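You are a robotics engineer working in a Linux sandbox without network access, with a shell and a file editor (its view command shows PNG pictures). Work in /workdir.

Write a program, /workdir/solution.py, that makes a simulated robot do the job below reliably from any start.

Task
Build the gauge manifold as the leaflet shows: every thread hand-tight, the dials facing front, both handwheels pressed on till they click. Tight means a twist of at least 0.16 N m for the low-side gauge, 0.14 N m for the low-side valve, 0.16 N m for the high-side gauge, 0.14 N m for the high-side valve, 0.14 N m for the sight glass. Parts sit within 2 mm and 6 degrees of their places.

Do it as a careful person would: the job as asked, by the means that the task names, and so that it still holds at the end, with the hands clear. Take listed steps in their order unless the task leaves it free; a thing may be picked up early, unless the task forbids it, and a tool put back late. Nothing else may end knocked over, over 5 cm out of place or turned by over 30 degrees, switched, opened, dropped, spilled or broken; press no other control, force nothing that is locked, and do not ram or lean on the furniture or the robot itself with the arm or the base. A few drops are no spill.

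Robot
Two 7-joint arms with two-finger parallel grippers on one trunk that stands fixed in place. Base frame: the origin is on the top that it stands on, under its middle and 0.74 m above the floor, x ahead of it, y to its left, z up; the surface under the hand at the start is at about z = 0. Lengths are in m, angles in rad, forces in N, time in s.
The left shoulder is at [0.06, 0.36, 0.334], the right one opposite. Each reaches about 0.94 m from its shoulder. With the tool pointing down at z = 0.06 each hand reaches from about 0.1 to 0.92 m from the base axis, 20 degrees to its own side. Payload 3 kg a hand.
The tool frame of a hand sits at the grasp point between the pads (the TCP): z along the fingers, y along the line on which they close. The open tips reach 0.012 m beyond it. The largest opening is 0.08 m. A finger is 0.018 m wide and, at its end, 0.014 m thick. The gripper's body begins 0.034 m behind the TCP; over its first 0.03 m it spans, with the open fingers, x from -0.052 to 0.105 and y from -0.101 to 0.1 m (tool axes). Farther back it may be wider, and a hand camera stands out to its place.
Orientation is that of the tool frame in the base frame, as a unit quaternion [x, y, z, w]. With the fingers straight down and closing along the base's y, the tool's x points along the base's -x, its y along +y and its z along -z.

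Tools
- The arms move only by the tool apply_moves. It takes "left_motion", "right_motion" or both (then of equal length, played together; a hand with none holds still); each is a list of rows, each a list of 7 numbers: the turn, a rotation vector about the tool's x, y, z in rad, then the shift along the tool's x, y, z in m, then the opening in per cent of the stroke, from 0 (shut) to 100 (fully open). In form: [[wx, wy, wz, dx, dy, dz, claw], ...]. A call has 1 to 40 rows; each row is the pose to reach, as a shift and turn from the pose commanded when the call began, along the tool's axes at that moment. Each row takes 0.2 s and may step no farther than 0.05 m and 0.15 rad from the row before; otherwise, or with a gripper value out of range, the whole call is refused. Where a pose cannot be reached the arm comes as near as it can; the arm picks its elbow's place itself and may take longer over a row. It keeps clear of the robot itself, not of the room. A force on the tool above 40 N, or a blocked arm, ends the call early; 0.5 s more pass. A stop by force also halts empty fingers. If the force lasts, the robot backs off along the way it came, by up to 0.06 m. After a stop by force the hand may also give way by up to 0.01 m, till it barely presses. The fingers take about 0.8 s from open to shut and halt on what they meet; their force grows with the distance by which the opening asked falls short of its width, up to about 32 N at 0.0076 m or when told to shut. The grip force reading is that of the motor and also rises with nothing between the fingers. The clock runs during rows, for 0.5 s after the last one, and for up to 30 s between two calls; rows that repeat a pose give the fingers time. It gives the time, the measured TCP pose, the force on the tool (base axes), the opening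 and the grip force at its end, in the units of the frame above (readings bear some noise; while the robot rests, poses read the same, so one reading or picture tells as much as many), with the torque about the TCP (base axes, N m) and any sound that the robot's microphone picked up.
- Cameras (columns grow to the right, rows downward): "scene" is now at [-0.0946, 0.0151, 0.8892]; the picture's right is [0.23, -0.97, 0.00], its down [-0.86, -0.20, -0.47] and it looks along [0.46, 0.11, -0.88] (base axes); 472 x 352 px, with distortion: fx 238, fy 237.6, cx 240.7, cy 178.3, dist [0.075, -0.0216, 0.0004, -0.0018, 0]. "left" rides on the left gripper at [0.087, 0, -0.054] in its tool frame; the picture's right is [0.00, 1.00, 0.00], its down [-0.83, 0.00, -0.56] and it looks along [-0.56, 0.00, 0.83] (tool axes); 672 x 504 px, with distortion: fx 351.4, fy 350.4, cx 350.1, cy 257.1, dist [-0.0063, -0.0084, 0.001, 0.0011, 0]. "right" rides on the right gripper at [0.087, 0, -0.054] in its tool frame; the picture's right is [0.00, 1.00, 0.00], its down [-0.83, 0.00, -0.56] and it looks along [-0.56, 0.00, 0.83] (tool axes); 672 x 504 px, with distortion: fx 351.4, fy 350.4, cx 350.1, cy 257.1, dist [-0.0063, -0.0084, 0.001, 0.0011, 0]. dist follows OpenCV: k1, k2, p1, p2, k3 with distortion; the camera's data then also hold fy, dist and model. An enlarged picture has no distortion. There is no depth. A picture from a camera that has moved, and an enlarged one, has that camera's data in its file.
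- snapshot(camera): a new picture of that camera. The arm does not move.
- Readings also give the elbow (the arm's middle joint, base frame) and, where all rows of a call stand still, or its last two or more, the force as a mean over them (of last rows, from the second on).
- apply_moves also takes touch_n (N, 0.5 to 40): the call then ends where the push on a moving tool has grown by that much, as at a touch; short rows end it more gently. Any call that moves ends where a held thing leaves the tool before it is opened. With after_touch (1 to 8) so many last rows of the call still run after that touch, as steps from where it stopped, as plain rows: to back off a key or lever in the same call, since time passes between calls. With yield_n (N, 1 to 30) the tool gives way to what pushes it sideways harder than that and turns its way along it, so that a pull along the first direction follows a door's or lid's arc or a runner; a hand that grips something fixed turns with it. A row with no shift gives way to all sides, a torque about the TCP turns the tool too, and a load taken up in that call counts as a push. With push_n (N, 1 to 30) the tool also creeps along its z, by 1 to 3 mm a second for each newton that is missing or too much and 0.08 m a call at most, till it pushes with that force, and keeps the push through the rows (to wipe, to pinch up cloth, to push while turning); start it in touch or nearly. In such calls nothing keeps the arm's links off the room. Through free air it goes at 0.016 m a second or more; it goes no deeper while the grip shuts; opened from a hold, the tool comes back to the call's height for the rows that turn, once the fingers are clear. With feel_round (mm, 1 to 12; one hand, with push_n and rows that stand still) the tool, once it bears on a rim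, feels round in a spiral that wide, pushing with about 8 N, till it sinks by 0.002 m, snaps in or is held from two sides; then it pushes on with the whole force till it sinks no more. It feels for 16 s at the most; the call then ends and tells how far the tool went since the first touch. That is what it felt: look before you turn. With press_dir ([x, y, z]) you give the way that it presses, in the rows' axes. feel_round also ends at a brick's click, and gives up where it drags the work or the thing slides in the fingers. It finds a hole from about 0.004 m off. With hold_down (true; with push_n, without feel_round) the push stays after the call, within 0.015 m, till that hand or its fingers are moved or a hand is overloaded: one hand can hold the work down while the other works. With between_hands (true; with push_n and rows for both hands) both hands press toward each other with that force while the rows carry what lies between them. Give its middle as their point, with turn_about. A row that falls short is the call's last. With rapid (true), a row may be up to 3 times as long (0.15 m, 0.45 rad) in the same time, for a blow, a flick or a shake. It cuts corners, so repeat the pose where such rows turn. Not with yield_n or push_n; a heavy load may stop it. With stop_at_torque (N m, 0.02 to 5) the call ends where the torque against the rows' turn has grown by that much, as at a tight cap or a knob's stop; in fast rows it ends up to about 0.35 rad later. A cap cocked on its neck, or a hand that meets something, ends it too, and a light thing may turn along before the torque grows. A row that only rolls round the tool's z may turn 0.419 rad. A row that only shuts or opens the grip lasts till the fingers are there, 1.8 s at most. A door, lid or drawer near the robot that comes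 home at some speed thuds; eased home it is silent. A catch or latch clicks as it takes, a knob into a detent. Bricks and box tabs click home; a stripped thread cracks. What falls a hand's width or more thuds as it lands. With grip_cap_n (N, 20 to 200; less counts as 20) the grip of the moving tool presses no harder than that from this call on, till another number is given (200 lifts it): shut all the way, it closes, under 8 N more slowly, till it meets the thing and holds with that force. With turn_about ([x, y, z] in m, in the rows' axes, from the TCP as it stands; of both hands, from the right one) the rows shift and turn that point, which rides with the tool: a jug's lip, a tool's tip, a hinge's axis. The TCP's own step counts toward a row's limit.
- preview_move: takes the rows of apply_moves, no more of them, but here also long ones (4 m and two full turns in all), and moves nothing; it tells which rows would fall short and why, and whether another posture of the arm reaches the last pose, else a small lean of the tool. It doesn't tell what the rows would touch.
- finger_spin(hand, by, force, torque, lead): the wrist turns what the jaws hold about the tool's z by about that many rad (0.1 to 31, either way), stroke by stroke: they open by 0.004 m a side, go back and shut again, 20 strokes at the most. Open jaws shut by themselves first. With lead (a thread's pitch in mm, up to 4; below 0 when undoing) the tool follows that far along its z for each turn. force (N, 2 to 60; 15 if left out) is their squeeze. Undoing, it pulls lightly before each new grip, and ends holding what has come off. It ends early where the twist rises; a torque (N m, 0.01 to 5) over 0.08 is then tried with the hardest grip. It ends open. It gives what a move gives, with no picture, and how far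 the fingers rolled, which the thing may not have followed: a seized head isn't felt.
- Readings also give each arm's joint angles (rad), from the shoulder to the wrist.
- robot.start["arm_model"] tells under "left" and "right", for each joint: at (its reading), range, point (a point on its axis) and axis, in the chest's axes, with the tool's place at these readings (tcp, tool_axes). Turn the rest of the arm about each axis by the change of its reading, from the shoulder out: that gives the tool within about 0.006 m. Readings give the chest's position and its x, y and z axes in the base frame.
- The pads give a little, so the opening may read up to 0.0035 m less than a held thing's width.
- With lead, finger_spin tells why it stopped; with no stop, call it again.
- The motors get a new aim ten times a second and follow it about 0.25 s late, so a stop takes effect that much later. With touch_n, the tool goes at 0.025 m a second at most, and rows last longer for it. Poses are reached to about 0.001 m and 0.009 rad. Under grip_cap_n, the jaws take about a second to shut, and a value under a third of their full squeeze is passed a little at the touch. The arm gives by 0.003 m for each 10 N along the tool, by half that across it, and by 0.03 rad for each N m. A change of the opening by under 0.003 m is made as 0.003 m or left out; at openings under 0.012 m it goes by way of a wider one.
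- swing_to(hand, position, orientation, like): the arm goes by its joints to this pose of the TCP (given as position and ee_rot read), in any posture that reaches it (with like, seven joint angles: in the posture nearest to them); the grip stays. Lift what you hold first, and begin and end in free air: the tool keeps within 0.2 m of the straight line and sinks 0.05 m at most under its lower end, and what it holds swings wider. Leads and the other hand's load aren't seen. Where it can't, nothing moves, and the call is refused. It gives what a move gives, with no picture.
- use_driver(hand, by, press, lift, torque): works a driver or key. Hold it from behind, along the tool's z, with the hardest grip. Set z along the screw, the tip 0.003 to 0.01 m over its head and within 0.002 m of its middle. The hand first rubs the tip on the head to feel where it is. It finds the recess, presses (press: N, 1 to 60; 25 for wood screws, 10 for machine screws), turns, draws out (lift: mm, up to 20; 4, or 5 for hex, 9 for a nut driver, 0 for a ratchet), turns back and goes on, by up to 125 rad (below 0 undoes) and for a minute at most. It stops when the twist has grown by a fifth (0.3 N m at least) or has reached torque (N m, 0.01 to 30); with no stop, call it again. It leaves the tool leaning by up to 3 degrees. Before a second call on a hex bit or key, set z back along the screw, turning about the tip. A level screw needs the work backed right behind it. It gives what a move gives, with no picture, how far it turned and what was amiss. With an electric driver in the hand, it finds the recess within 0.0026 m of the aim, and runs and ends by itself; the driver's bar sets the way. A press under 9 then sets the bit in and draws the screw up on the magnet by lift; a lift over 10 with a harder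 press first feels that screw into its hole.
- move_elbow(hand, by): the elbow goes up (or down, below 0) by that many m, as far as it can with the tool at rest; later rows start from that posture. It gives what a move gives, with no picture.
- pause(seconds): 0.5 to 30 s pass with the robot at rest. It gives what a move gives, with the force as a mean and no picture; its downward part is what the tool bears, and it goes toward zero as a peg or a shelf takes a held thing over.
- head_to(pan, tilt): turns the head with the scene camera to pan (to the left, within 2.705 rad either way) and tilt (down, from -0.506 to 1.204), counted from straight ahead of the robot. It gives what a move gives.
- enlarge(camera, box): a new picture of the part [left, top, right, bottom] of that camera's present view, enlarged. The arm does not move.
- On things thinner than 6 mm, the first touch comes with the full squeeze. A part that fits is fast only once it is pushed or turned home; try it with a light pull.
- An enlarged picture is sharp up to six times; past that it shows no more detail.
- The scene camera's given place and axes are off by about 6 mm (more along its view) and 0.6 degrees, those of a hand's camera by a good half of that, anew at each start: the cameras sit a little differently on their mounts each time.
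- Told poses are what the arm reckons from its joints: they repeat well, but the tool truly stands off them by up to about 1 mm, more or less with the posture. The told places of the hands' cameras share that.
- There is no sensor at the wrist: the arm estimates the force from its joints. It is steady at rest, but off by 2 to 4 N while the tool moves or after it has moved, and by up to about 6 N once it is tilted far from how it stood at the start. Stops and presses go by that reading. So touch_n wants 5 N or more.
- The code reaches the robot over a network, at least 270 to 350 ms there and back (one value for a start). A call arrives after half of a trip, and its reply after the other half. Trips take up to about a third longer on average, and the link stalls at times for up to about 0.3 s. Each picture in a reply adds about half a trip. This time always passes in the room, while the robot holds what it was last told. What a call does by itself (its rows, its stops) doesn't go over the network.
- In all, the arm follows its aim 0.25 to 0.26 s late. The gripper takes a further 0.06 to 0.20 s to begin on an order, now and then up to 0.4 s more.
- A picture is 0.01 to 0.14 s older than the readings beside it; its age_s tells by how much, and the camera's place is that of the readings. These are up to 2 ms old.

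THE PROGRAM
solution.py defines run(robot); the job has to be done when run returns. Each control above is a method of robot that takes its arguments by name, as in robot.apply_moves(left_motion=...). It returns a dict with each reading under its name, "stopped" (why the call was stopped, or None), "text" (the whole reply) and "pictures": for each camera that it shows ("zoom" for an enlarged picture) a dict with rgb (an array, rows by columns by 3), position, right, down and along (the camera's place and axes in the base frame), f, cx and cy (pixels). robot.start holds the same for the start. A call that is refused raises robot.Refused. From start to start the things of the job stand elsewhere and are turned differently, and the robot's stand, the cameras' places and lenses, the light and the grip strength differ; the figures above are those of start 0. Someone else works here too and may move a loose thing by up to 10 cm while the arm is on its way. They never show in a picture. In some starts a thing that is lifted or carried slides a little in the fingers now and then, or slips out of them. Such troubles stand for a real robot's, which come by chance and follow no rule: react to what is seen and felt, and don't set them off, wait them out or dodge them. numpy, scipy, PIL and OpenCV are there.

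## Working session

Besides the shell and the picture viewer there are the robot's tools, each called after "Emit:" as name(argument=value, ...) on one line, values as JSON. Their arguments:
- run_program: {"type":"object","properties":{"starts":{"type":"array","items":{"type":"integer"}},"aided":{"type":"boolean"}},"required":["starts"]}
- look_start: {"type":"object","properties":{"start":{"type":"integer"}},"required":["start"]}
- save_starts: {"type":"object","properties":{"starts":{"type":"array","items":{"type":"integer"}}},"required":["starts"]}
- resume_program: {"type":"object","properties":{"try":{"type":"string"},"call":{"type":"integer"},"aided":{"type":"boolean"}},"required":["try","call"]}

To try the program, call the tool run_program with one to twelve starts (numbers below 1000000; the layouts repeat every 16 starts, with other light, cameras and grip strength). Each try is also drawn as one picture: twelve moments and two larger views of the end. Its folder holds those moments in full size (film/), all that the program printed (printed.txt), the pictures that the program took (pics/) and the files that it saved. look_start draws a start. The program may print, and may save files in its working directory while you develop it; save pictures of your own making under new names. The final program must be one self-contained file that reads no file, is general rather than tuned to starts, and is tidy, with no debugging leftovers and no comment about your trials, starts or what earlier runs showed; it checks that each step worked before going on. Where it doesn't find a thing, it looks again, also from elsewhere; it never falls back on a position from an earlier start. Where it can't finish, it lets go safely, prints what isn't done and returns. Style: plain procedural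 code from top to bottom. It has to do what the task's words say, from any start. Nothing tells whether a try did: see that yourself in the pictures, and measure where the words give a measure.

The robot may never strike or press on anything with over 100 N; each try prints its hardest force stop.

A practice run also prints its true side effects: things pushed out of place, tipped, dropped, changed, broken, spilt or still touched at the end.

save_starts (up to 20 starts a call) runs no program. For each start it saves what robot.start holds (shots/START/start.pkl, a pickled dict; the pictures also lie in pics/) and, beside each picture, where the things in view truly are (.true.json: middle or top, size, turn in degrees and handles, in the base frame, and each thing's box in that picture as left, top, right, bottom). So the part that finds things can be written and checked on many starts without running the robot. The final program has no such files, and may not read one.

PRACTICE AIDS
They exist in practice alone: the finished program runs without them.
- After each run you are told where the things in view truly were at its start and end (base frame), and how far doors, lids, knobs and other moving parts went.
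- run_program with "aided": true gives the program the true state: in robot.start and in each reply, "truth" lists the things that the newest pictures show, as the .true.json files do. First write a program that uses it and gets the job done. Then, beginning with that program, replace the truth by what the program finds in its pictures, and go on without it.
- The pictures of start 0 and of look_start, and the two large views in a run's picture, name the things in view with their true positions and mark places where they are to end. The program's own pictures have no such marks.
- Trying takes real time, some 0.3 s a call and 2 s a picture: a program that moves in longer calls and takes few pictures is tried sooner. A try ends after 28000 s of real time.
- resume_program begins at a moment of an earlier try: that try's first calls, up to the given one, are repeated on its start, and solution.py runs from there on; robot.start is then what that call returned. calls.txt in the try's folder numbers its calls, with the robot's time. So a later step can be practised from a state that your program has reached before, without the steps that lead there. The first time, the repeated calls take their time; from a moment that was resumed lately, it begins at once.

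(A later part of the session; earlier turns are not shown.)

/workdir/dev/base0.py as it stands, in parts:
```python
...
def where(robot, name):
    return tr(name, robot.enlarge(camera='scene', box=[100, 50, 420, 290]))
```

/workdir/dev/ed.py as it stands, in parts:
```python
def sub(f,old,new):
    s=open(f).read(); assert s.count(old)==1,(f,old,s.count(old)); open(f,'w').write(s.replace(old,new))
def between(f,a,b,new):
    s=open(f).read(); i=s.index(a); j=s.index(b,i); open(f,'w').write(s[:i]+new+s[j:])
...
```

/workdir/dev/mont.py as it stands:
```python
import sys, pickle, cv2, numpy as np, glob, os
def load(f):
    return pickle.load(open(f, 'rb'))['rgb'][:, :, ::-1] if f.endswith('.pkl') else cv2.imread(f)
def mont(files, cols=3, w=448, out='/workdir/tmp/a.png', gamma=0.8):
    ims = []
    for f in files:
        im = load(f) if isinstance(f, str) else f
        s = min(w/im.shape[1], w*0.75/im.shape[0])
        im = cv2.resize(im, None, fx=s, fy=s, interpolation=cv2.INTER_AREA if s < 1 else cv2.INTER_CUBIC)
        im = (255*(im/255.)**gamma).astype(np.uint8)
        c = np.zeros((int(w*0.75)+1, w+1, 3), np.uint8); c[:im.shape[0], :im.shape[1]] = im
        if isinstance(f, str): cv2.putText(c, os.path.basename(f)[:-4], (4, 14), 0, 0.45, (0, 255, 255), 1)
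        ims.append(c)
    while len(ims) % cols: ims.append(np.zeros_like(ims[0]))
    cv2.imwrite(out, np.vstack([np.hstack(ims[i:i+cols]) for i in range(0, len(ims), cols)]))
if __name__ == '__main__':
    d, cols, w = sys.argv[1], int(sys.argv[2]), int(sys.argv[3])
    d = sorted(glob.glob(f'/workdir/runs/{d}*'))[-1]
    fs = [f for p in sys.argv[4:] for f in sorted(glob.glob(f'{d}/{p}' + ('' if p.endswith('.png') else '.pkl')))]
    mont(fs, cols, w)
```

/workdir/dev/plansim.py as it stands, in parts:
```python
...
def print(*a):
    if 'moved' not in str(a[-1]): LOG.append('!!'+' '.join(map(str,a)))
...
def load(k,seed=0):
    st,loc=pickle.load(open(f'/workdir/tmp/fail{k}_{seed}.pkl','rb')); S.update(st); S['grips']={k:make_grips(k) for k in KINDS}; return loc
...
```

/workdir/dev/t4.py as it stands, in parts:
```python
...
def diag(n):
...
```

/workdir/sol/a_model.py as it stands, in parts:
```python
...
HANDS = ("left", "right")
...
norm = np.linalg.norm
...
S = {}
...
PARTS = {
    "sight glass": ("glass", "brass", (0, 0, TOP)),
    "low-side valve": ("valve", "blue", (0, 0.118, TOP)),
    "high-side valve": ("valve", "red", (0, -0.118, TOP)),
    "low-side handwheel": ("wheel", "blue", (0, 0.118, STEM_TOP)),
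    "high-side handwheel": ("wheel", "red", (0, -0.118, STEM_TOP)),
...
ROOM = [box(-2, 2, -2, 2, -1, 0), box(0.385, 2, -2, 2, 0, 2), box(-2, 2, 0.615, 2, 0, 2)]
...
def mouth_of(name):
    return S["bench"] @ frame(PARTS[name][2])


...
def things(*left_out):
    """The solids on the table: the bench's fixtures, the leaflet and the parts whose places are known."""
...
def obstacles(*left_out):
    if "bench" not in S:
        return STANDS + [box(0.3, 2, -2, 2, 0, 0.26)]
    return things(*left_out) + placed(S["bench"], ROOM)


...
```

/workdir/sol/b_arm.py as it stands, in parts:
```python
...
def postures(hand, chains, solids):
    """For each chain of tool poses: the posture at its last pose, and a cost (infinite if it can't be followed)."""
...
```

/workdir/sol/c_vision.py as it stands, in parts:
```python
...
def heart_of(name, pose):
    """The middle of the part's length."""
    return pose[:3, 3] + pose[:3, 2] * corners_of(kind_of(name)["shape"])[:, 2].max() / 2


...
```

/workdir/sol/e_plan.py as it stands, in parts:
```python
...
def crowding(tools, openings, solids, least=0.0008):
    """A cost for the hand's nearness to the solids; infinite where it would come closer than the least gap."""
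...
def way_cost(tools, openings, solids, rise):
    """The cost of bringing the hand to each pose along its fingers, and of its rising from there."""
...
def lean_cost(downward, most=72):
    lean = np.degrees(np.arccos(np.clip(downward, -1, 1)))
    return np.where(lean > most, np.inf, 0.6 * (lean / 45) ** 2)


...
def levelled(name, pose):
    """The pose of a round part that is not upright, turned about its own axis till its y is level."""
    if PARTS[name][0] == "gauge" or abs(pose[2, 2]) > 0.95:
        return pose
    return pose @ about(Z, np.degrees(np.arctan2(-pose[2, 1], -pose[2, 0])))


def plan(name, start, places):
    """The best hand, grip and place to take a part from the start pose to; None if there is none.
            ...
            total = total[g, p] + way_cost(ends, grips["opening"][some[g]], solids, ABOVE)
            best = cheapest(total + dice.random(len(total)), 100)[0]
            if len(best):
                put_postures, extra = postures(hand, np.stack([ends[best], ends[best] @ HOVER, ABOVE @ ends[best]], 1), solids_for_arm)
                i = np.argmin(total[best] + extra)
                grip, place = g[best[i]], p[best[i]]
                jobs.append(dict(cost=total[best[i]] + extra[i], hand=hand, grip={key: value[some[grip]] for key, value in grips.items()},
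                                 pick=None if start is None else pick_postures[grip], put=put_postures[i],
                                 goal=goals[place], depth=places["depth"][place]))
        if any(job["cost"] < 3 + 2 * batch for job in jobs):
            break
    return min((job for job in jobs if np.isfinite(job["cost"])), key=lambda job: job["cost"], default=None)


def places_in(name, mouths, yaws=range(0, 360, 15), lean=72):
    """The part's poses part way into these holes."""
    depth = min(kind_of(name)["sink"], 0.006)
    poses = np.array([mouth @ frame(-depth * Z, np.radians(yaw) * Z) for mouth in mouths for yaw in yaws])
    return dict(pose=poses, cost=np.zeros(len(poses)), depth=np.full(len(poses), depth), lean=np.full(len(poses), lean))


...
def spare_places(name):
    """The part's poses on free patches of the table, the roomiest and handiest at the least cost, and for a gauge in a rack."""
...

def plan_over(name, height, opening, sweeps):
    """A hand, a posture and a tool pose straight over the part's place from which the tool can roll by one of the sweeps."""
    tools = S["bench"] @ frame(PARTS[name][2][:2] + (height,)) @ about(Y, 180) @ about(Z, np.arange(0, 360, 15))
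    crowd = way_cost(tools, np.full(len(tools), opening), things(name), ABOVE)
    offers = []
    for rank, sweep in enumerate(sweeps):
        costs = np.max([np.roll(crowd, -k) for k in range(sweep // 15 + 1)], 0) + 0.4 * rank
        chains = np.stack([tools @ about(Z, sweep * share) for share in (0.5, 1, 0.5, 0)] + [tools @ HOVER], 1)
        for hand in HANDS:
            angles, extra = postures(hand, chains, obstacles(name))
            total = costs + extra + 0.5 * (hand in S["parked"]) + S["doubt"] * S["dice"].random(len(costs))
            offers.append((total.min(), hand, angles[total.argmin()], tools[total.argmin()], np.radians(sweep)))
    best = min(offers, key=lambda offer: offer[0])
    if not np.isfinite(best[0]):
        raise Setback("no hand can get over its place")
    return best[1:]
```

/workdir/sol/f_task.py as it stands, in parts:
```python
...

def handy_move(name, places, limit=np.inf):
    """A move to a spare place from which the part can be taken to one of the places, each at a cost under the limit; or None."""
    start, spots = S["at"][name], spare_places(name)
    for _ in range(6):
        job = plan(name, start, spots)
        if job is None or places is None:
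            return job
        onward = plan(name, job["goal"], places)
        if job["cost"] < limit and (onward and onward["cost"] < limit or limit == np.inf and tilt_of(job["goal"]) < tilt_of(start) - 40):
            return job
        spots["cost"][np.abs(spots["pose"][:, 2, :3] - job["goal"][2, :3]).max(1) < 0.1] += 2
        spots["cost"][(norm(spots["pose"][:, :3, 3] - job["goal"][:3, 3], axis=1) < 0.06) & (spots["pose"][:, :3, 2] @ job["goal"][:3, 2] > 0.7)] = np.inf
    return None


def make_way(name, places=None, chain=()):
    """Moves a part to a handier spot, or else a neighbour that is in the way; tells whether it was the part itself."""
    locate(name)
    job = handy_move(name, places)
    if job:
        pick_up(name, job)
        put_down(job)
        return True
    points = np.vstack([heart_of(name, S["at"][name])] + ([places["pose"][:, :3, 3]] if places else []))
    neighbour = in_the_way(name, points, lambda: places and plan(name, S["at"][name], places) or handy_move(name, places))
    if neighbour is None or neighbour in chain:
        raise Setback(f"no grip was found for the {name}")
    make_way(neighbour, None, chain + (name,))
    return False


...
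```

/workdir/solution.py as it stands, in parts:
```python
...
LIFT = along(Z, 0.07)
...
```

```bash
cd /workdir; cat sol/d_look.py; cat dev/plansim.py; cat dev/t4.py; cat dev/t8.py; cat dev/sim.sh; cat dev/build.sh
```

```text
# ---------------------------------------------------------------- looking for things

def around(point, radius):
    return point + radius * np.vstack([np.eye(3), -np.eye(3)])


def viewpoints(hand, points, distances, *left_out):
    """Postures from which the hand's camera looks at the points: (cost, posture, direction of view), the best first."""
    mount, solids = S["mount"][hand] @ S["fix"][hand], obstacles(*left_out)
    tools = np.array([frame(points.mean(0)) @ about(Z, yaw) @ about(Y, 180 + lean) @ frame(-mount[:3, 3] - distance * mount[:3, 2])
                      for yaw in range(0, 360, 30) for lean in (-18, 0, 18) for distance in distances])
    cameras = tools @ mount
    sights = points + np.linspace(0.02, 1, 50)[:, None, None, None] * (cameras[:, None, :3, 3] - points)
    hidden = (gap(sights, solids).min(0) < 0).mean(1)
    angles, costs = postures(hand, tools[:, None], solids)
    costs += 6 * hidden + 3 * norm(cameras[:, :3, 3] - points.mean(0), axis=1) + S["doubt"] * S["dice"].random(len(costs))
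    costs[clearance(tools, hand_balls(0.08), obstacles()) < 0.03] = np.inf
    return [(costs[i], angles[i], cameras[i, :3, 2]) for i in np.argsort(costs) if np.isfinite(costs[i])]


def differing(views, count):
    """The best views that are at least 35 degrees apart."""
    chosen = []
    for view in views:
        if len(chosen) < count and all(view[2] @ taken[2] < np.cos(np.radians(35)) for taken in chosen):
            chosen.append(view)
    return chosen


def pictures_from(hand, views, points=None):
    park(other(hand))
    pictures = []
    for _, posture, _ in views:
        travel(hand, posture)
        pictures.append(photograph(hand, points))
    return pictures


def overview():
    """The work area as the scene camera sees it, with the arms out of the way."""
    for hand in HANDS:
        park(hand)
    return photograph("scene", np.array([(x, y, 0) for x in (0.0, 0.62) for y in (-0.42, 0.56)]), (3, 2))


def set_up():
    """Finds the bench and the leaflet, aligns all three cameras on the bench, and notes where the parts lie."""
    scene = overview()
    bench = find_bench(scene, grid(np.arange(0.15, 0.5, 0.003), np.arange(-0.25, 0.35, 0.003)))
    if bench is None:
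        raise Setback("the manifold is not to be seen")
    S["bench"] = bench
    S["leaflet"] = find_leaflet(scene)
    if S["leaflet"] is None:
        S["leaflet"] = bench @ along(X, 0.15)
    take_stock(scene)
    pictures = []
    for hand in HANDS:
        views = []
        for y, distance in ((0.12, 0.25), (0, 0.25), (-0.12, 0.25), (0, 0.36)):
            target = apply(bench, np.array([(0, y + side * 0.07, TOP + 0.005) for side in (-1, 0, 1)]))
            views = differing(views[-2:] + viewpoints(hand, target, [distance]), len(views[-2:]) + 1)
            pictures += pictures_from(hand, views[-1:])
    if align_cameras(pictures + [scene]) > 0.7:
        raise Setback("the cameras could not be aligned on the manifold")
    leaflet = find_leaflet(scene)
    if leaflet is not None:
        S["leaflet"] = leaflet
    S["at"].clear()
    take_stock(scene)


def take_stock(picture):
    """Notes where the picture shows the loose parts, the large ones first."""
    for name in sorted(PARTS, key=lambda name: ("gauge", "wheel", "valve", "glass").index(PARTS[name][0])):
        if name not in S["views"]:
            found = spot(name, picture)
            if found and found[0][0] > 0.55:
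                S["at"][name] = found[0][1]


def look_closely(name, near):
    """Measures a part's pose from two sides; tells whether it is there."""
    heart, size = heart_of(name, near), kind_of(name)["size"]
    points = visible_middles(name, near) + 0.003 * Z
    offers = [(hand, differing(viewpoints(hand, points, [0.2 + size / 3, 0.33], name), 2)) for hand in HANDS]
    hand, views = min(offers, key=lambda offer: sum(view[0] for view in offer[1]) + 50 * (2 - len(offer[1])) + (offer[0] in S["parked"]))
    if not views:
        return False
    pictures = pictures_from(hand, views, around(heart, size / 2 + 0.025))
    pose, score = recognise(name, near, pictures, 0.02)
    pose, scores = refine(name, pose, pictures, [0.005] * 3 + [0.15] * 3)
    if min(scores) < 0.5 or np.mean(scores) < 0.75:
        return False
    S["at"][name], S["views"][name] = pose, pictures
    return True


def search_pictures():
    """The overview first, then the work area piece by piece through the hands' cameras."""
    yield overview()
    for x, y in ((0.08, 0), (0.05, 0.28), (0.05, -0.25), (-0.13, 0.15), (-0.13, -0.2), (0.2, 0.42), (0.24, -0.26)):
        target = apply(S["bench"], np.array([(x, y, 0.02)]))
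        offers = [(view, hand) for hand in HANDS for view in viewpoints(hand, target, [0.33, 0.42])[:1]]
        if offers:
            view, hand = min(offers, key=lambda offer: offer[0][0])
            yield pictures_from(hand, [view])[0]


def locate(name):
    """Makes sure of a part's pose, and searches for it if it is not where it was last seen."""
    if name in S["views"] or name in S["at"] and look_closely(name, S["at"][name]):
        return
    S["at"].pop(name, None)
    for picture in search_pictures():
        if picture["camera"] == "scene":
            take_stock(picture)
        for score, pose in spot(name, picture)[:2]:
            if score > 0.4:
                S["at"][name] = pose
                if look_closely(name, pose):
                    return
        S["at"].pop(name, None)
    raise Setback("it is not to be found")


def glance(hand, name, pose, spread, axes=np.eye(3)):
    """One picture of a part from where the hand is: the part's pose, its likeness and the picture."""
    picture = photograph(hand, around(heart_of(name, pose), kind_of(name)["size"] / 2 + 0.012))
    spins = (0, 20, -20) if PARTS[name][0] == "valve" else (0,)
    pose, scores = max((refine(name, pose @ about(Z, spin), [picture], spread, axes) for spin in spins), key=lambda fit: fit[1][0])
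    return pose, scores[0], picture


def stands_in(name, mouth):
    """Whether the part stands in that hole, or on that stem."""
    pose = inv(mouth) @ S["at"][name]
    return tilt_of(pose) < 14 and norm(pose[:2, 3]) < 0.004 and -0.015 < pose[2, 3] < -0.002


def confirm(hand, name, pose):
    """Checks that a part which was just let go is where it was put."""
    S["at"][name] = pose
    S["views"].pop(name, None)
    seen, score, picture = glance(hand, name, pose, [0.0007, 0.0007, 0.004, 0.05, 0.05, 0.2])
    if score > 0.75 and norm(seen[:2, 3] - pose[:2, 3]) < 0.003:
        S["at"][name], S["views"][name] = seen, [picture]
    locate(name)


"""planning-level simulation: python dev/plansim.py layouts nudges"""
exec(open('/workdir/dev/off.py').read())
import json
def layout(k):
    T={}
    for f in glob.glob(f'/workdir/shots/{k}/pics/*.true.json'):
        for t in json.load(open(f))['things']: T[t['name']]=t
    if 'green coupling' in T: b=np.array(T['green coupling']['centre'][:2])+(0.048,0.347)
    elif 'hose chart' in T: b=np.array(T['hose chart']['centre'][:2])-(0.284,-0.62)
    else: b=np.array(T['blue coupling']['centre'][:2])+(0.003,0.432)
    S['bench']=frame((*b,0)); t=T['leaflet']; S['leaflet']=frame((*t['centre'][:2],0))@about(Z,t['yaw']+90)@along(X,-0.0953)
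    S['at']={}
    for n in PARTS:
        t=T[n]; pose=about(Z,t['yaw']+(90 if 'gauge' in n else 180 if t['tilt']==73 else 0))@about(Y,t['tilt'])
        S['at'][n]=frame(t['centre']-heart_of(n,pose))@pose
LOG=[]
def call(control,**k):
    if control=='swing_to':
        h=k['hand']; S['reply'][h+'_joint angles']=k['like']; S['reply'][h+'_position']=k['position']; S['reply'][h+'_ee_rot']=k['orientation']; C['swings']+=1
    return dict(stopped=None)
def set_opening(h,o): S['opening'][h]=o; S['reply'][h+'_gripper_width']=o
def move(h,goal,**k):
    q,room=solve(h,goal[None],joints(h)[None],20,0.1); S['reply'][h+'_joint angles']=q[0]; S['reply'][h+'_position']=goal[:3,3]; S['reply'][h+'_ee_rot']=Rotation.from_matrix(goal[:3,:3]).as_quat(); return room[0]>0
def locate(n):
    if n not in S['views']:
        near=S['at'][n]; pts=visible_middles(n,near)+.003*Z
        if not any(len(differing(viewpoints(h,pts,[0.2+kind_of(n)['size']/3,.33],n),2))==2 for h in HANDS): LOG.append(f'NOVIEW {n}')
    S['views'][n]=[]
def short(n): return n.replace('-side','').replace('hand','').replace('low ','L').replace('high ','H').replace('sight ','')
def pick_up(n,job):
    h=job['hand']; park(other(h)); set_opening(h,job['grip']['opening']); travel(h,job['pick'])
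    if n==C['nudge']:
        C['nudge']=None; rng=C['rng']
        for _ in range(200):
            a=rng.uniform(0,2*PI); p=S['at'][n]; p=about(Z,0)@frame(rng.uniform(.04,.1)*np.array([np.cos(a),np.sin(a),0]))@p
            if tilt_of(p)>60: hh=heart_of(n,p); q=about(Z,np.degrees(np.arctan2(p[1,2],p[0,2])))@about(Y,90); p=frame(hh-heart_of(n,q))@q
            p=lying(n,p)
            if gap(corners_of(placed(p,kind_of(n)['shape'])),things(n)).min()>C['free']: S['at'][n]=p; LOG.append(f'nudged {short(n)} to {(heart_of(n,p)-S["bench"][:3,3]).round(3)[:2]}'); raise Setback('moved')
    g=levelled(n,S['at'][n])@job['grip']['pose']; move(h,g); set_opening(h,job['grip']['across'])
    S['held']=dict(name=n,hand=h,pose=inv(job['grip']['pose']),grip=job['grip']); del S['at'][n],S['views'][n]; move(h,LIFT@g)
def put_down(job):
    h=job['hand']; n=S['held']['name']; travel(h,job['put']); g=job['goal']; move(h,g@job['grip']['pose'])
    if job['depth']: g=g@along(Z,job['depth']-kind_of(n)['sink'])
    set_opening(h,job['grip']['opening']); S['held']=None; S['at'][n]=g; S['turned'][n]=0; move(h,tool(h)@HOVER); C['moves']+=1
    LOG.append(f"{short(n)}>{'table' if not job['depth'] else 'rack' if g[2,3]<.02 else 'M'}({job['cost']:.1f})"); return g
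def confirm(h,n,p): S['at'][n]=p; S['views'][n]=[]
def fasten(n):
    kind=PARTS[n][0]
    a={"glass":(0.0605,0.042,(180,120,60)),"valve":(0.062,0.038,(180,120,60)),"gauge":(0.117,0.08,(180,)),'wheel':(0.096,0,(0,))}[kind]
    h,goal,sweep=come_over(n,*a); move(h,goal); move(h,goal@HOVER); S['at'][n]=mouth_of(n)@along(Z,kind_of(n)['seat']-PARTS[n][2][2]); S['views'][n]=[]
    if sweep and sweep<3: LOG.append(f'sw{np.degrees(sweep):.0f}')
screw_in=press_on=fasten
def print(*a):
    if 'moved' not in str(a[-1]): LOG.append('!!'+' '.join(map(str,a)))
def set_up(): 
    for h in HANDS: park(h)
    layout(C['k'])
class R: pass
_persist=persist
def persist(step,*names,tries=8): return _persist(step,*names,tries=min(tries,3))
_init=Setback.__init__
def _dump(self,*a):
    Exception.__init__(self,*a)
    if a[0]!='moved' and not C.get('dumped'):
        C['dumped']=1; f=sys._getframe(1)
        pickle.dump(({k:v for k,v in S.items() if k not in('robot','grips','lens')},{k:v for k,v in f.f_locals.items() if not callable(v)}),open(f"/workdir/tmp/fail{C['k']}_{C['seed']}.pkl",'wb'))
Setback.__init__=_dump
def load(k,seed=0):
    st,loc=pickle.load(open(f'/workdir/tmp/fail{k}_{seed}.pkl','rb')); S.update(st); S['grips']={k:make_grips(k) for k in KINDS}; return loc
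def sim(k,nudge=None,seed=0,free=0.006):
    global C; C=dict(k=k,seed=seed,moves=0,swings=0,nudge=nudge,rng=np.random.default_rng(seed),free=free); LOG.clear()
    r=R(); r.start=pickle.load(open(f'/workdir/shots/{k}/start.pkl','rb')); t=time.time(); run(r)
    sys.stdout.write(f"{k} {'ok' if len(S['done'])==7 else 'FAIL'} moves {C['moves']} {time.time()-t:.0f}s: "+' '.join(LOG[:-1] if len(S['done'])==7 else LOG)+'\n'); sys.stdout.flush()
if __name__=='__main__':
    for k in eval(sys.argv[1]):
        if len(sys.argv)>2:
            for s in eval(sys.argv[2]): sim(k,list(PARTS)[(k+s)%7],s*16+k)
        else: sim(k)
__name__='x'; exec(open('/workdir/dev/plansim.py').read())
import builtins; pr=builtins.print
def diag(n):
    g=S['grips'][PARTS[n][0]]; st=levelled(n,S['at'][n]); picks=st@g['pose']; sol=things(n)
    ok=np.isfinite(lean_cost(-picks[:,2,2])); c0=crowding(picks,g['opening'],sol+placed(S['bench'],ROOM)); w=way_cost(picks,g['opening'],sol,LIFT)
    best=max(clearance(picks[i],hand_balls(g['opening'][i]),sol) for i in np.where(ok&np.isfinite(crowding(picks,g['opening'],placed(S['bench'],ROOM))))[0])
    live=np.where(ok&np.isfinite(w))[0]
    s=f"   {n} rel {(heart_of(n,st)-S['bench'][:3,3]).round(3)} abs {heart_of(n,st).round(3)} axis {st[:3,2].round(2)}: free at pick {(ok&np.isfinite(c0)).sum()} way {len(live)} best gap {best:.4f}"
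    for h in HANDS:
        if len(live): s+=f" {h} {np.isfinite(postures(h,np.stack([picks[live],LIFT@picks[live],picks[live]@HOVER],1),obstacles())[1]).sum()}"
    pr(s)
if len(sys.argv)>1:
  for k in eval(sys.argv[1]):
    _p=persist
    def persist(step,*names,tries=1): return _p(step,*names,tries=1)
    sim(k); persist=_p
    n=[n for n in PARTS if n not in S['done']]
    if n:
        diag(n[0]); layout(k); pr('   initially'); diag(n[0]); S['at']={n[0]:S['at'][n[0]]}; pr('   alone'); diag(n[0])
import sys; ks=eval(sys.argv[1]); del sys.argv[1:]
exec(open('/workdir/dev/t4.py').read())
for k in ks:
    loc=load(*k) if isinstance(k,tuple) else load(k); pr('==',k,list(loc)[:6])
    if 'routes' in loc:
        h=loc['hand']; pr(h,loc['ends'],loc['end_gaps'],loc['end_poses'][:,:3,3],loc['end_poses'][:,:3,2])
        for r in (loc['routes'][0],loc['routes'][3]):
            ang=np.vstack([np.linspace(a,b,7) for a,b in zip(r,r[1:])]); ps=forward(h,ang)[0]
            pr(np.c_[ps[:,:3,3],clearance(ps,loc['balls'],loc['solids']),clearance(ps,loc['balls'],PARKED_ARM[other(h)]),link_clearance(h,ang,loc['solids'])].round(3))
    else:
        n=loc['name']; diag(n); j=plan(n,S['at'][n],spare_places(n)); pr(j and (j['hand'],j['cost'],j['goal'][:3,3]))
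#!/bin/bash
cd /workdir; export OMP_NUM_THREADS=1 OPENBLAS_NUM_THREADS=1; python dev/plansim.py "range(8)" $1 > tmp/s1.txt 2>&1 &  python dev/plansim.py "range(8,16)" $1 > tmp/s2.txt 2>&1; wait
cat tmp/s1.txt tmp/s2.txt | python -c "
import sys,re
for l in sys.stdin: print(re.sub(r'(!![^!]*)\1+',r'\1x',l.rstrip().replace('-side',''))[:330])"
#!/bin/bash
cd /workdir; cat sol/[a-f]_*.py > solution.py
if [ "$1" != final ]; then cat dev/hooks.py >> solution.py; for f in "$@"; do cat dev/$f >> solution.py; done; fi
python -c "import ast;ast.parse(open('solution.py').read())"; wc -l solution.py
```

```bash
cd /workdir; cat dev/hooks.py; cat dev/off.py; cat dev/ed.py
```

```text
# ======== development hooks ========
import pickle as _pk, time as _tm, sys as _sys
np.set_printoptions(precision=4, suppress=True, linewidth=170)
_D = dict(n=0, pics=0, truth={}, cpu=0)
def _log(*a): print(f"[{S['reply']['time_s']:.0f}s #{_D['n']}]", *a)
_call = call
def call(control, **k):
    _D['n'] += 1
    try: r = _call(control, **k)
    except Setback as e:
        _D['n'] -= 1; _log('  REFUSED', e, 'from', joints(k['hand']) if 'hand' in k else '', tool(k['hand'])[:3,3] if 'hand' in k else '', 'to', k.get('like'), k.get('position')); raise
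    for t in r.get('truth') or []: _D['truth'][t['name']] = t
    heard = [l for l in r['text'].splitlines() if 'heard' in l]
    if r.get('stopped') or heard or 'feel_round' in k:
        h = k.get('hand') or ('left' if 'left_motion' in k else 'right')
        _log('  stop', control, {a: b for a, b in k.items() if a in ('touch_n', 'push_n', 'feel_round', 'stop_at_torque')}, str(r['stopped']).split(':')[-1][:60], heard, 'z', r[h+'_position'][2], 'w', r[h+'_gripper_width'], 'F', r[h+'_wrist_force'])
    return r
_photo = photograph
def photograph(*a, **k):
    p = _photo(*a, **k); _D['pics'] += 1; p['id'] = _D['pics']; p['truth'] = dict(_D['truth'])
    st = {k: S.get(k) for k in ('bench', 'leaflet', 'at', 'fix', 'held', 'done', 'mount')}
    _pk.dump(dict({k: v for k, v in p.items() if k != 'hues'}, state=st, q={h: joints(h) for h in HANDS}, tools={h: tool(h) for h in HANDS}), open(f"p{_D['pics']:03d}.pkl", 'wb'))
    return p
def _err(name, pose):
    t = _D['truth'].get(name); s = f"at {heart_of(name, pose)} tilt {tilt_of(pose):.0f}"
    return s + (f" ERR {((heart_of(name, pose) - t['centre'])*1000).round(1)} ttilt {t['tilt']} tyaw {t['yaw']}" if t else '') + f" yaw {yaw_of(pose):.0f}"
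def _wrap(fn, say):
    def w(*a, **k):
        t = _tm.process_time(); r = fn(*a, **k); m = say(r, *a)
        if m is not None: _log(fn.__name__, m, f'cpu {_tm.process_time()-t:.1f}')
        return r
    globals()[fn.__name__] = w
_wrap(align_cameras, lambda r, p: f"misfit {r:.2f} bench {S['bench'][:3,3]} yaw {yaw_of(S['bench']):.2f} " + ' '.join(f"{c} {(np.r_[f[:3,3], turn_of(f)]*1000).round(1)}" for c, f in S['fix'].items()))
_wrap(find_leaflet, lambda r, p: 'None' if r is None else f"{r[:3,3]} {yaw_of(r):.1f}")
_wrap(take_stock, lambda r, p: f"p{p['id']}" + ''.join(f"\n      {n} {_err(n, q)}" for n, q in S['at'].items() if n not in S['views']))
_wrap(look_closely, lambda r, n, near: f"{n} {r} p{_D['pics']} scores {np.round(_D['sc'],2)} " + _err(n, _D['po']))
_wrap(glance, lambda r, h, n, *a: f"{n} p{_D['pics']} {r[1]:.2f} " + _err(n, r[0]) + f" moved {((heart_of(n, r[0])-heart_of(n, a[0]))*1000).round(1)}")
_wrap(plan, lambda r, n, s, p: f"{n} None" if r is None else f"{n} {r['hand']} cost {r['cost']:.1f} lean {180-tilt_of((levelled(n,s) if s is not None else r['goal']) @ r['grip']['pose']):.0f}/{180-tilt_of(r['goal'] @ r['grip']['pose']):.0f} across {r['grip']['across']} open {r['grip']['opening']:.3f} gc {r['grip']['cost']:.1f} goal {r['goal'][:3,3]}")
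_wrap(plan_over, lambda r, n, *a: f"{n} {r[0]} sweep {np.degrees(r[3]):.0f}")
_wrap(pick_up, lambda r, n, j: f"{n} p{_D['pics']} scores {np.round(_D['sc'],2)} w {width(j['hand'])}")
_wrap(lower_into, lambda r, g, d: f"{r} depth {g[2,3]+d-(tool(S['held']['hand']) @ S['held']['pose'])[2,3]:.4f} off {(((tool(S['held']['hand']) @ S['held']['pose'])[:2,3]-g[:2,3])*1000).round(1)}")
_wrap(screw_in, lambda r, n: f"{n} turned {S['turned'][n]/2/PI:.2f}")
_wrap(install, lambda r, n: f"{n} DONE")
_refine = refine
def refine(*a, **k):
    r = _refine(*a, **k); _D['po'], _D['sc'] = r; return r
"""offline access to the solution's functions with a saved picture's state"""
import glob, pickle, sys, time
exec(''.join(open(f).read() for f in sorted(glob.glob('/workdir/sol/[a-f]_*.py'))))
sys.path.insert(0,'/workdir/dev')
from mont import mont
np.set_printoptions(precision=4, suppress=True, linewidth=170)
def rd(run): return sorted(glob.glob(f'/workdir/runs/{run}*'))[-1]
def P(run,i,state=True):
    p=pickle.load(open(f'{rd(run)}/p{i:03d}.pkl','rb')); p['hues']=hues_in(p['rgb'])
    if state: S.update({k:v for k,v in p['state'].items() if v is not None}); S['held']=p['state']['held']; S['views']={}
    return p
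def over(p,name=None,pose=None,k=1):
    im=np.ascontiguousarray(p['rgb'][:,:,::-1]).copy()
    for n,q in ([(name,pose)] if name else S['at'].items()):
        for s in placed(q,kind_of(n)['shape']): cv2.polylines(im,[cv2.convexHull(np.int32(project(camera_of(p),p,apply(s[0],s[2]))*8))],True,(0,255,0),k,cv2.LINE_AA,3)
    return im
def pieceim(pc,name,pose):
    m=draw(pc,name,pose,floor_under(name,pose)); out=[]
    for c in (0,1): out.append(np.dstack([1-pc['trust'][c],m[c],pc['seen'][c]]))
    return cv2.resize((np.hstack(out)*255).astype(np.uint8),None,fx=3,fy=3,interpolation=cv2.INTER_NEAREST)
def arms(k=0):
    st=pickle.load(open(f'/workdir/shots/{k}/start.pkl','rb'));S['reply']=st;S['arm']={h:read_arm(h) for h in HANDS}
    S.update(doubt=0,dice=np.random.default_rng(0),parked=set(HANDS),grips={k:make_grips(k) for k in KINDS})
def sub(f,old,new):
    s=open(f).read(); assert s.count(old)==1,(f,old,s.count(old)); open(f,'w').write(s.replace(old,new))
def between(f,a,b,new):
    s=open(f).read(); i=s.index(a); j=s.index(b,i); open(f,'w').write(s[:i]+new+s[j:])
A,B,C,D,E,F=['/workdir/sol/'+n+'.py' for n in 'a_model b_arm c_vision d_look e_plan f_task'.split()]
```

```bash
cd /workdir; ls tmp/*.pkl | head -30; cat > dev/t9.py <<'E'
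import sys; del sys.argv[1:]
exec(open('/workdir/dev/t4.py').read())
loc=load(9); n='low-side valve'; S['doubt']=0
pr(S['bench'][:3,3], {k:heart_of(k,v).round(3) for k,v in S['at'].items()}, S['done'])
diag(n)
sp=spare_places(n); up=sp['pose'][:,2,2]>.9
pr(len(up), up.sum(), sp['cost'][up].min())
spu={k:v[up] for k,v in sp.items()}
t=time.time(); j=plan(n,S['at'][n],spu); pr(j and (j['hand'],j['cost'],j['goal'][:3,3]),time.time()-t)
pl=places_in(n,[mouth_of(n)])
# where could it come from?
for i in np.where(np.isfinite(sp['cost']))[0][::25][:16]:
    j=plan(n,sp['pose'][i],pl); pr(sp['pose'][i][:3,3].round(3), sp['pose'][i][:3,2].round(2), j and (j['hand'],round(j['cost'],1)))
E
OMP_NUM_THREADS=1 timeout 500 python dev/t9.py
```

```text
tmp/fail0_0.pkl
tmp/fail11_0.pkl
tmp/fail4_0.pkl
tmp/fail8_0.pkl
tmp/fail9_0.pkl
[0.255 0.07  0.   ] {'low-side valve': array([0.248, 0.323, 0.011]), 'high-side valve': array([ 0.075, -0.145,  0.011]), 'low-side handwheel': array([0.118, 0.15 , 0.008]), 'high-side handwheel': array([0.104, 0.   , 0.008]), 'low-side gauge': array([0.306, 0.232, 0.046]), 'high-side gauge': array([ 0.31 , -0.125,  0.052]), 'sight glass': array([0.255, 0.07 , 0.048])} {'sight glass'}
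   low-side valve rel [-0.007  0.253  0.011] abs [0.248 0.323 0.011] axis [-1.   -0.02  0.  ]: free at pick 132 way 48 best gap 0.0117 left 6 right 21
384 192 2.0
None 0.19222569465637207
[0.344 0.07  0.011] [1. 0. 0.] None
[0.278 0.381 0.011] [-0.87 -0.5   0.  ] None
[0.339 0.388 0.011] [ 0.5  -0.87  0.  ] ('right', np.float64(5.7))
[ 0.365 -0.005  0.   ] [0. 0. 1.] ('right', np.float64(0.3))
[0.347 0.156 0.011] [ 0.87 -0.5   0.  ] None
[0.215 0.43  0.   ] [0. 0. 1.] ('left', np.float64(6.1))
[0.359 0.445 0.011] [1. 0. 0.] ('left', np.float64(6.1))
[0.23  0.505 0.   ] [0. 0. 1.] ('left', np.float64(5.7))
[0.137 0.045 0.011] [0.87 0.5  0.  ] None
[0.305 0.52  0.   ] [0. 0. 1.] ('left', np.float64(4.6))
[0.369 0.517 0.011] [0.5  0.87 0.  ] None
[ 0.155 -0.05   0.   ] [0. 0. 1.] ('right', np.float64(1.8))
[0.185 0.544 0.011] [0. 1. 0.] None
[0.17 0.19 0.  ] [0. 0. 1.] ('right', np.float64(0.5))
[ 0.255 -0.218  0.011] [-0.5   0.87  0.  ] None
```

```bash
cd /workdir; cat > tmp/e.py <<'E'
exec(open('/workdir/dev/ed.py').read())
sub(E,'''def plan_over(name''','''def awkwardness(name, poses):
    """For each pose, what it costs to take the part up with a grip that can stand it upright; 8 at the most."""
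    grips = S["grips"][PARTS[name][0]]
    costs = np.where(grips["rough"], np.inf, grips["cost"] + lean_cost(-grips["pose"][:, 2, 2]))
    costs = costs + lean_cost(-poses[:, 2, :3] @ grips["pose"][:, :3, 2].T)
    best = np.argsort(costs + 0.05 * S["dice"].random(len(costs.T)), axis=1)[:, :4]
    picks = (poses[:, None] @ grips["pose"][best]).reshape(-1, 4, 4)
    costs = np.take_along_axis(costs, best, 1).ravel() + way_cost(picks, grips["opening"][best].ravel(), things(name), LIFT)
    live = costs < 8
    costs[live] += np.minimum(*(postures(hand, picks[live, None], obstacles(name))[1] for hand in HANDS))
    return np.minimum(costs.reshape(-1, 4).min(1), 8)


def plan_over(name''')
between(F,'def handy_move(','def make_way(','''def handy_move(name, places, limit=np.inf):
    """A move to a spare place from which the part can be taken to one of the places, each at a cost under the limit; or None.

    Without a limit, a move that only makes the part easier to take up will do as well.
    """
    start, spots, fallback = S["at"][name], spare_places(name), None
    if places is None:
        return plan(name, start, spots)
    awkward = awkwardness(name, np.concatenate([spots["pose"], [levelled(name, start)]]))
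    spots["cost"] += awkward[:-1]
    for _ in range(5):
        job = plan(name, start, spots)
        if job is None:
            break
        onward = plan(name, job["goal"], places)
        if onward and max(job["cost"] - spots["cost"][job["place"]], onward["cost"]) < limit:
            return job
        if limit == np.inf and awkward[job["place"]] < awkward[-1] - 0.7:
            fallback = fallback or job
        spots["cost"][np.abs(spots["pose"][:, 2, :3] - job["goal"][2, :3]).max(1) < 0.1] += 1
        spots["cost"][(norm(spots["pose"][:, :3, 3] - job["goal"][:3, 3], axis=1) < 0.06) & (spots["pose"][:, :3, 2] @ job["goal"][:3, 2] > 0.7)] = np.inf
    return fallback


''')
sub(E,'goal=goals[place], depth','place=place, goal=goals[place], depth')
E
python tmp/e.py; python - <<'E'
import re
s=open('/workdir/sol/b_arm.py').read()
print('empty' , 'reshape(len(chains), -1)' in s)
E
cat > tmp/r.sh <<'E'
#!/bin/bash
cd /workdir; export OMP_NUM_THREADS=1 OPENBLAS_NUM_THREADS=1
timeout 550 python dev/plansim.py "$1" $3 > tmp/s1.txt 2>&1 &  timeout 550 python dev/plansim.py "$2" $3 > tmp/s2.txt 2>&1; wait; cat tmp/s1.txt tmp/s2.txt | cut -c1-600
E
chmod +x tmp/r.sh; tmp/r.sh "[9,0]" "[11,4]"
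```

```text
empty True
9 FAIL moves 1 140s: glass>M(1.0) !!low-side valve - no grip was found for the low-side valve !!low-side valve - no grip was found for the low-side valve !!low-side valve - no grip was found for the low-side valve !!Not done: low-side valve, high-side valve, low-side handwheel, high-side handwheel, low-side gauge, high-side gauge
0 ok moves 12 53s: glass>M(2.8) Lvalve>table(14.2) Lvalve>M(8.7) Hvalve>M(3.0) Lwheel>M(1.7) Hwheel>M(1.1) Lgauge>table(5.6) Lgauge>rack(3.6) Lgauge>M(1.2) Hgauge>table(5.7) Hgauge>rack(3.1) Hgauge>M(1.2)
11 FAIL moves 1 171s: glass>M(0.9) !!low-side valve - no grip was found for the low-side valve !!low-side valve - no grip was found for the low-side valve !!low-side valve - no grip was found for the low-side valve !!Not done: low-side valve, high-side valve, low-side handwheel, high-side handwheel, low-side gauge, high-side gauge
4 ok moves 10 26s: glass>M(1.3) Lvalve>table(9.2) Lvalve>M(4.3) sw60 Hvalve>table(10.7) Hvalve>M(5.8) sw60 Lwheel>M(1.0) Hwheel>M(1.0) Lgauge>M(0.5) Hgauge>rack(0.2) Hgauge>M(0.2)
```

```bash
cd /workdir; cat > dev/t9.py <<'E'
import sys; del sys.argv[1:]
exec(open('/workdir/dev/t4.py').read())
loc=load(9); n='low-side valve'; S['doubt']=0
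pr(S['bench'][:3,3], {k:heart_of(k,v).round(3) for k,v in S['at'].items()}, S['done'])
sp=spare_places(n); up=sp['pose'][:,2,2]>.9
t=time.time(); aw=awkwardness(n,np.concatenate([sp['pose'],[levelled(n,S['at'][n])]])); pr(time.time()-t, aw[-1])
for i in range(16): pr(sp['pose'][24*i+1][:2,3].round(3), sp['cost'][24*i].round(1), aw[24*i:24*i+24:2].round(1), aw[24*i+1].round(1))
for k in range(3):
    j=plan(n,S['at'][n],sp); pr(j and (j['hand'],j['cost'],j['goal'][:3,3],j['goal'][:3,2], aw[j['place']], j['grip']))
sp['cost']+=aw[:-1]
for k in range(3):
    j=plan(n,S['at'][n],sp); pr(j and (j['hand'],j['cost'],j['goal'][:3,3],j['goal'][:3,2], aw[j['place']], j['grip']))
E
OMP_NUM_THREADS=1 timeout 500 python dev/t9.py
```

```text
[0.255 0.07  0.   ] {'low-side valve': array([0.248, 0.323, 0.011]), 'high-side valve': array([ 0.075, -0.145,  0.011]), 'low-side handwheel': array([0.118, 0.15 , 0.008]), 'high-side handwheel': array([0.104, 0.   , 0.008]), 'low-side gauge': array([0.306, 0.232, 0.046]), 'high-side gauge': array([ 0.31 , -0.125,  0.052]), 'sight glass': array([0.255, 0.07 , 0.048])} {'sight glass'}
1.2336506843566895 8.0
[0.365 0.07 ] 0.4 [8. 8. 8. 8. 8. 8. 8. 8. 8. 8. 8. 8.] 0.4
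[0.26 0.37] 0.0 [8. 8. 8. 8. 8. 8. 8. 8. 8. 8. 8. 8.] 2.5
[0.35 0.37] 0.0 [8. 8. 8. 8. 8. 8. 8. 8. 8. 8. 8. 8.] 1.3
[ 0.365 -0.005] 0.4 [8. 8. 8. 8. 8. 8. 8. 8. 8. 8. 8. 8.] 0.2
[0.365 0.145] 0.4 [8. 8. 8. 8. 8. 8. 8. 8. 8. 8. 8. 8.] 1.1
[0.215 0.43 ] 0.0 [8. 8. 8. 8. 8. 8. 8. 8. 8. 8. 8. 8.] 8.0
[0.29  0.445] 0.0 [8. 8. 8. 8. 8. 8. 8. 8. 8. 8. 8. 8.] 1.5
[0.38  0.445] 0.0 [8. 8. 8. 8. 8. 8. 8. 8. 8. 8. 8. 8.] 1.1
[0.23  0.505] 0.0 [8. 8. 8. 8. 8. 8. 8. 8. 8. 8. 8. 8.] 2.3
[0.155 0.055] 0.7 [8. 8. 8. 8. 8. 8. 8. 8. 8. 8. 8. 8.] 1.0
[0.305 0.52 ] 0.0 [8. 8. 8. 8. 8. 8. 8. 8. 8. 8. 8. 8.] 2.2
[0.38  0.535] 0.0 [8. 8. 8. 8. 8. 8. 8. 8. 8. 8. 8. 8.] 0.7
[ 0.155 -0.05 ] 0.7 [8. 8. 8. 8. 8. 8. 8. 8. 8. 8. 8. 8.] 0.3
[0.185 0.565] 0.0 [8. 8. 8. 8. 8. 8. 8. 8. 8. 8. 8. 8.] 8.0
[0.17 0.19] 0.8 [8. 8. 8. 8. 8. 8. 8. 8. 8. 8. 8. 8.] 1.0
[ 0.245 -0.2  ] 0.6 [8. 8. 8. 8. 8. 8. 8. 8. 8. 8. 8. 8.] 0.5
('right', np.float64(2.9572369322475747), array([ 0.3468, -0.0155,  0.011 ]), array([0.866, 0.5  , 0.   ]), np.float64(8.0), {'pose': array([[ 0.    ,  0.    ,  1.    , -0.0075],
       [ 0.    ,  1.    ,  0.    ,  0.    ],
       [-1.    ,  0.    ,  0.    ,  0.0175],
       [ 0.    ,  0.    ,  0.    ,  1.    ]]), 'across': np.float64(0.024), 'opening': np.float64(0.039), 'cost': np.float64(0.15), 'rough': np.False_})
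('right', np.float64(2.9572369322475747), array([ 0.3468, -0.0155,  0.011 ]), array([0.866, 0.5  , 0.   ]), np.float64(8.0), {'pose': array([[ 0.    ,  0.    ,  1.    , -0.0075],
       [ 0.    ,  1.    ,  0.    ,  0.    ],
       [-1.    ,  0.    ,  0.    ,  0.0175],
       [ 0.    ,  0.    ,  0.    ,  1.    ]]), 'across': np.float64(0.024), 'opening': np.float64(0.039), 'cost': np.float64(0.15), 'rough': np.False_})
('right', np.float64(2.9572369322475747), array([ 0.3468, -0.0155,  0.011 ]), array([0.866, 0.5  , 0.   ]), np.float64(8.0), {'pose': array([[ 0.    ,  0.    ,  1.    , -0.0075],
       [ 0.    ,  1.    ,  0.    ,  0.    ],
       [-1.    ,  0.    ,  0.    ,  0.0175],
       [ 0.    ,  0.    ,  0.    ,  1.    ]]), 'across': np.float64(0.024), 'opening': np.float64(0.039), 'cost': np.float64(0.15), 'rough': np.False_})
('right', np.float64(10.957236932247573), array([ 0.3468, -0.0155,  0.011 ]), array([0.866, 0.5  , 0.   ]), np.float64(8.0), {'pose': array([[ 0.    ,  0.    ,  1.    , -0.0075],
       [ 0.    ,  1.    ,  0.    ,  0.    ],
       [-1.    ,  0.    ,  0.    ,  0.0175],
       [ 0.    ,  0.    ,  0.    ,  1.    ]]), 'across': np.float64(0.024), 'opening': np.float64(0.039), 'cost': np.float64(0.15), 'rough': np.False_})
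('right', np.float64(10.957236932247573), array([ 0.3468, -0.0155,  0.011 ]), array([0.866, 0.5  , 0.   ]), np.float64(8.0), {'pose': array([[ 0.    ,  0.    ,  1.    , -0.0075],
       [ 0.    ,  1.    ,  0.    ,  0.    ],
       [-1.    ,  0.    ,  0.    ,  0.0175],
       [ 0.    ,  0.    ,  0.    ,  1.    ]]), 'across': np.float64(0.024), 'opening': np.float64(0.039), 'cost': np.float64(0.15), 'rough': np.False_})
('right', np.float64(10.957236932247573), array([ 0.3468, -0.0155,  0.011 ]), array([0.866, 0.5  , 0.   ]), np.float64(8.0), {'pose': array([[ 0.    ,  0.    ,  1.    , -0.0075],
       [ 0.    ,  1.    ,  0.    ,  0.    ],
       [-1.    ,  0.    ,  0.    ,  0.0175],
       [ 0.    ,  0.    ,  0.    ,  1.    ]]), 'across': np.float64(0.024), 'opening': np.float64(0.039), 'cost': np.float64(0.15), 'rough': np.False_})
```

```bash
cd /workdir; cat > tmp/e.py <<'E'
exec(open('/workdir/dev/ed.py').read())
between(E,'def awkwardness(','def plan_over(','''def awkwardness(name, poses):
    """For each pose, what it costs to take the part up with a grip that can stand it upright; 8 at the most."""
    grips, results = S["grips"][PARTS[name][0]], np.full(len(poses), 8.0)
    rests = np.unique(poses[:, 2].round(4), axis=0, return_inverse=True)[1].ravel()
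    for rest in range(rests.max() + 1):
        these = poses[rests == rest]
        picks = these[0] @ grips["pose"]
        costs = np.where(grips["rough"], np.inf, grips["cost"] + lean_cost(-grips["pose"][:, 2, 2]) + lean_cost(-picks[:, 2, 2]))
        best = np.argsort(costs + crowding(picks, grips["opening"], ROOM[:1]) + 0.1 * S["dice"].random(len(costs)))[:4]
        picks = (these[:, None] @ grips["pose"][best]).reshape(-1, 4, 4)
        costs = np.tile(costs[best], len(these)) + way_cost(picks, np.tile(grips["opening"][best], len(these)), things(name), LIFT)
        live = costs < 8
        if live.any():
            costs[live] += np.minimum(*(postures(hand, picks[live, None], obstacles(name))[1] for hand in HANDS))
        results[rests == rest] = np.minimum(costs.reshape(-1, 4).min(1), 8)
    return results


''')
E
python tmp/e.py; OMP_NUM_THREADS=1 timeout 500 python dev/t9.py | cut -c1-200 | grep -v '^  '
```

```text
[0.255 0.07  0.   ] {'low-side valve': array([0.248, 0.323, 0.011]), 'high-side valve': array([ 0.075, -0.145,  0.011]), 'low-side handwheel': array([0.118, 0.15 , 0.008]), 'high-side handwheel': arra
1.73529052734375 8.0
[0.365 0.07 ] 0.4 [2.5 2.4 8.  8.  8.  1.9 2.1 2.1 8.  8.  8.  2.4] 0.2
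[0.26 0.37] 0.0 [4.2 2.6 3.4 4.  8.  8.  8.  8.  8.  8.  4.1 3.2] 2.3
[0.35 0.37] 0.0 [2.  1.6 1.8 2.6 3.  3.  4.3 2.8 3.2 3.2 2.7 3.2] 1.4
[ 0.365 -0.005] 0.4 [2.5 2.3 8.  8.  8.  3.  8.  2.4 8.  8.  8.  8. ] 0.2
[0.365 0.145] 0.4 [2.5 8.  8.  8.  8.  4.  8.  8.  8.  8.  8.  2.4] 0.3
[0.215 0.43 ] 0.0 [3.  2.9 3.4 8.  8.  8.  8.  8.  8.  8.  8.  3.2] 8.0
[0.29  0.445] 0.0 [2.  1.9 2.5 3.4 8.  3.8 8.  8.  4.3 3.1 2.7 2.3] 1.0
[0.38  0.445] 0.0 [1.7 1.6 1.8 2.1 2.6 2.4 2.6 2.6 2.4 2.2 2.1 1.8] 1.2
[0.23  0.505] 0.0 [2.5 2.6 8.  8.  8.  4.3 8.  8.  8.  8.  3.4 2.8] 2.3
[0.155 0.055] 0.7 [2.8 2.6 8.  8.  8.  3.9 2.9 2.9 8.  8.  8.  2.7] 1.0
[0.305 0.52 ] 0.0 [1.7 2.3 3.2 3.7 3.7 3.5 2.9 3.6 3.1 2.7 2.4 2. ] 2.2
[0.38  0.535] 0.0 [1.8 2.1 2.9 8.  3.2 2.5 2.2 2.3 2.2 2.1 1.7 1.7] 0.7
[ 0.155 -0.05 ] 0.7 [2.  2.1 8.  8.  8.  3.  3.  4.  8.  8.  8.  2.5] 0.3
[0.185 0.565] 0.0 [2.7 8.  8.  8.  8.  8.  4.2 8.  8.  8.  3.2 3.3] 2.2
[0.17 0.19] 0.8 [8.  8.  8.  8.  8.  8.  8.  1.9 8.  8.  8.  3.3] 1.0
[ 0.245 -0.2  ] 0.6 [8.  8.  8.  8.  8.  2.4 3.  8.  8.  8.  8.  8. ] 1.2
('right', np.float64(2.9572369322475747), array([ 0.3468, -0.0155,  0.011 ]), array([0.866, 0.5  , 0.   ]), np.float64(2.329959234906969), {'pose': array([[ 0.    ,  0.    ,  1.    , -0.0075],
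('right', np.float64(2.9572369322475747), array([ 0.3468, -0.0155,  0.011 ]), array([0.866, 0.5  , 0.   ]), np.float64(2.329959234906969), {'pose': array([[ 0.    ,  0.    ,  1.    , -0.0075],
('right', np.float64(2.9572369322475747), array([ 0.3468, -0.0155,  0.011 ]), array([0.866, 0.5  , 0.   ]), np.float64(2.329959234906969), {'pose': array([[ 0.    ,  0.    ,  1.    , -0.0075],
('right', np.float64(5.1869401791567915), array([0.3832, 0.0595, 0.011 ]), array([-0.866,  0.5  ,  0.   ]), np.float64(1.89755016059964), {'pose': array([[ 0.    ,  0.    ,  1.    , -0.0075],
('right', np.float64(5.1869401791567915), array([0.3832, 0.0595, 0.011 ]), array([-0.866,  0.5  ,  0.   ]), np.float64(1.89755016059964), {'pose': array([[ 0.    ,  0.    ,  1.    , -0.0075],
('right', np.float64(5.1869401791567915), array([0.3832, 0.0595, 0.011 ]), array([-0.866,  0.5  ,  0.   ]), np.float64(1.89755016059964), {'pose': array([[ 0.    ,  0.    ,  1.    , -0.0075],
```

```bash
cd /workdir; tmp/r.sh "[9,0]" "[11,4]"
```

```text
9 ok moves 12 48s: glass>M(1.0) Lvalve>table(5.2) Lvalve>table(6.6) Lvalve>M(4.1) sw60 !!high-side valve - no free way for the left arm !!high-side valve - no free way for the left arm Hvalve>table(1.9) Hvalve>table(4.8) Hvalve>M(4.2) sw60 Lwheel>M(1.3) Hwheel>M(1.9) Lgauge>rack(1.1) Lgauge>M(0.3) Hgauge>M(1.0)
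0 ok moves 13 42s: glass>M(2.8) Lvalve>table(7.6) Lvalve>M(6.5) Hvalve>M(3.0) Lwheel>M(1.7) Hwheel>M(1.1) Lgauge>table(5.5) !!low-side gauge - no free way for the left arm Lgauge>table(2.4) Lgauge>rack(3.4) Lgauge>M(2.0) !!high-side gauge - no free way for the left arm Hgauge>table(2.5) Hgauge>rack(4.2) Hgauge>M(1.5)
11 ok moves 11 60s: glass>M(0.9) Lvalve>table(4.8) !!low-side valve - no free way for the left arm Lvalve>table(5.9) Lvalve>M(5.8) sw60 Hvalve>table(6.1) Hvalve>M(5.0) sw60 Lwheel>M(1.2) Hwheel>M(1.2) Lgauge>rack(1.6) Lgauge>M(0.3) Hgauge>M(0.6)
4 ok moves 10 27s: glass>M(1.3) Lvalve>table(3.1) Lvalve>M(4.2) sw60 Hvalve>table(4.5) Hvalve>M(3.8) sw60 Lwheel>M(1.0) Hwheel>M(1.0) Lgauge>M(0.5) Hgauge>rack(0.2) Hgauge>M(0.2)
```

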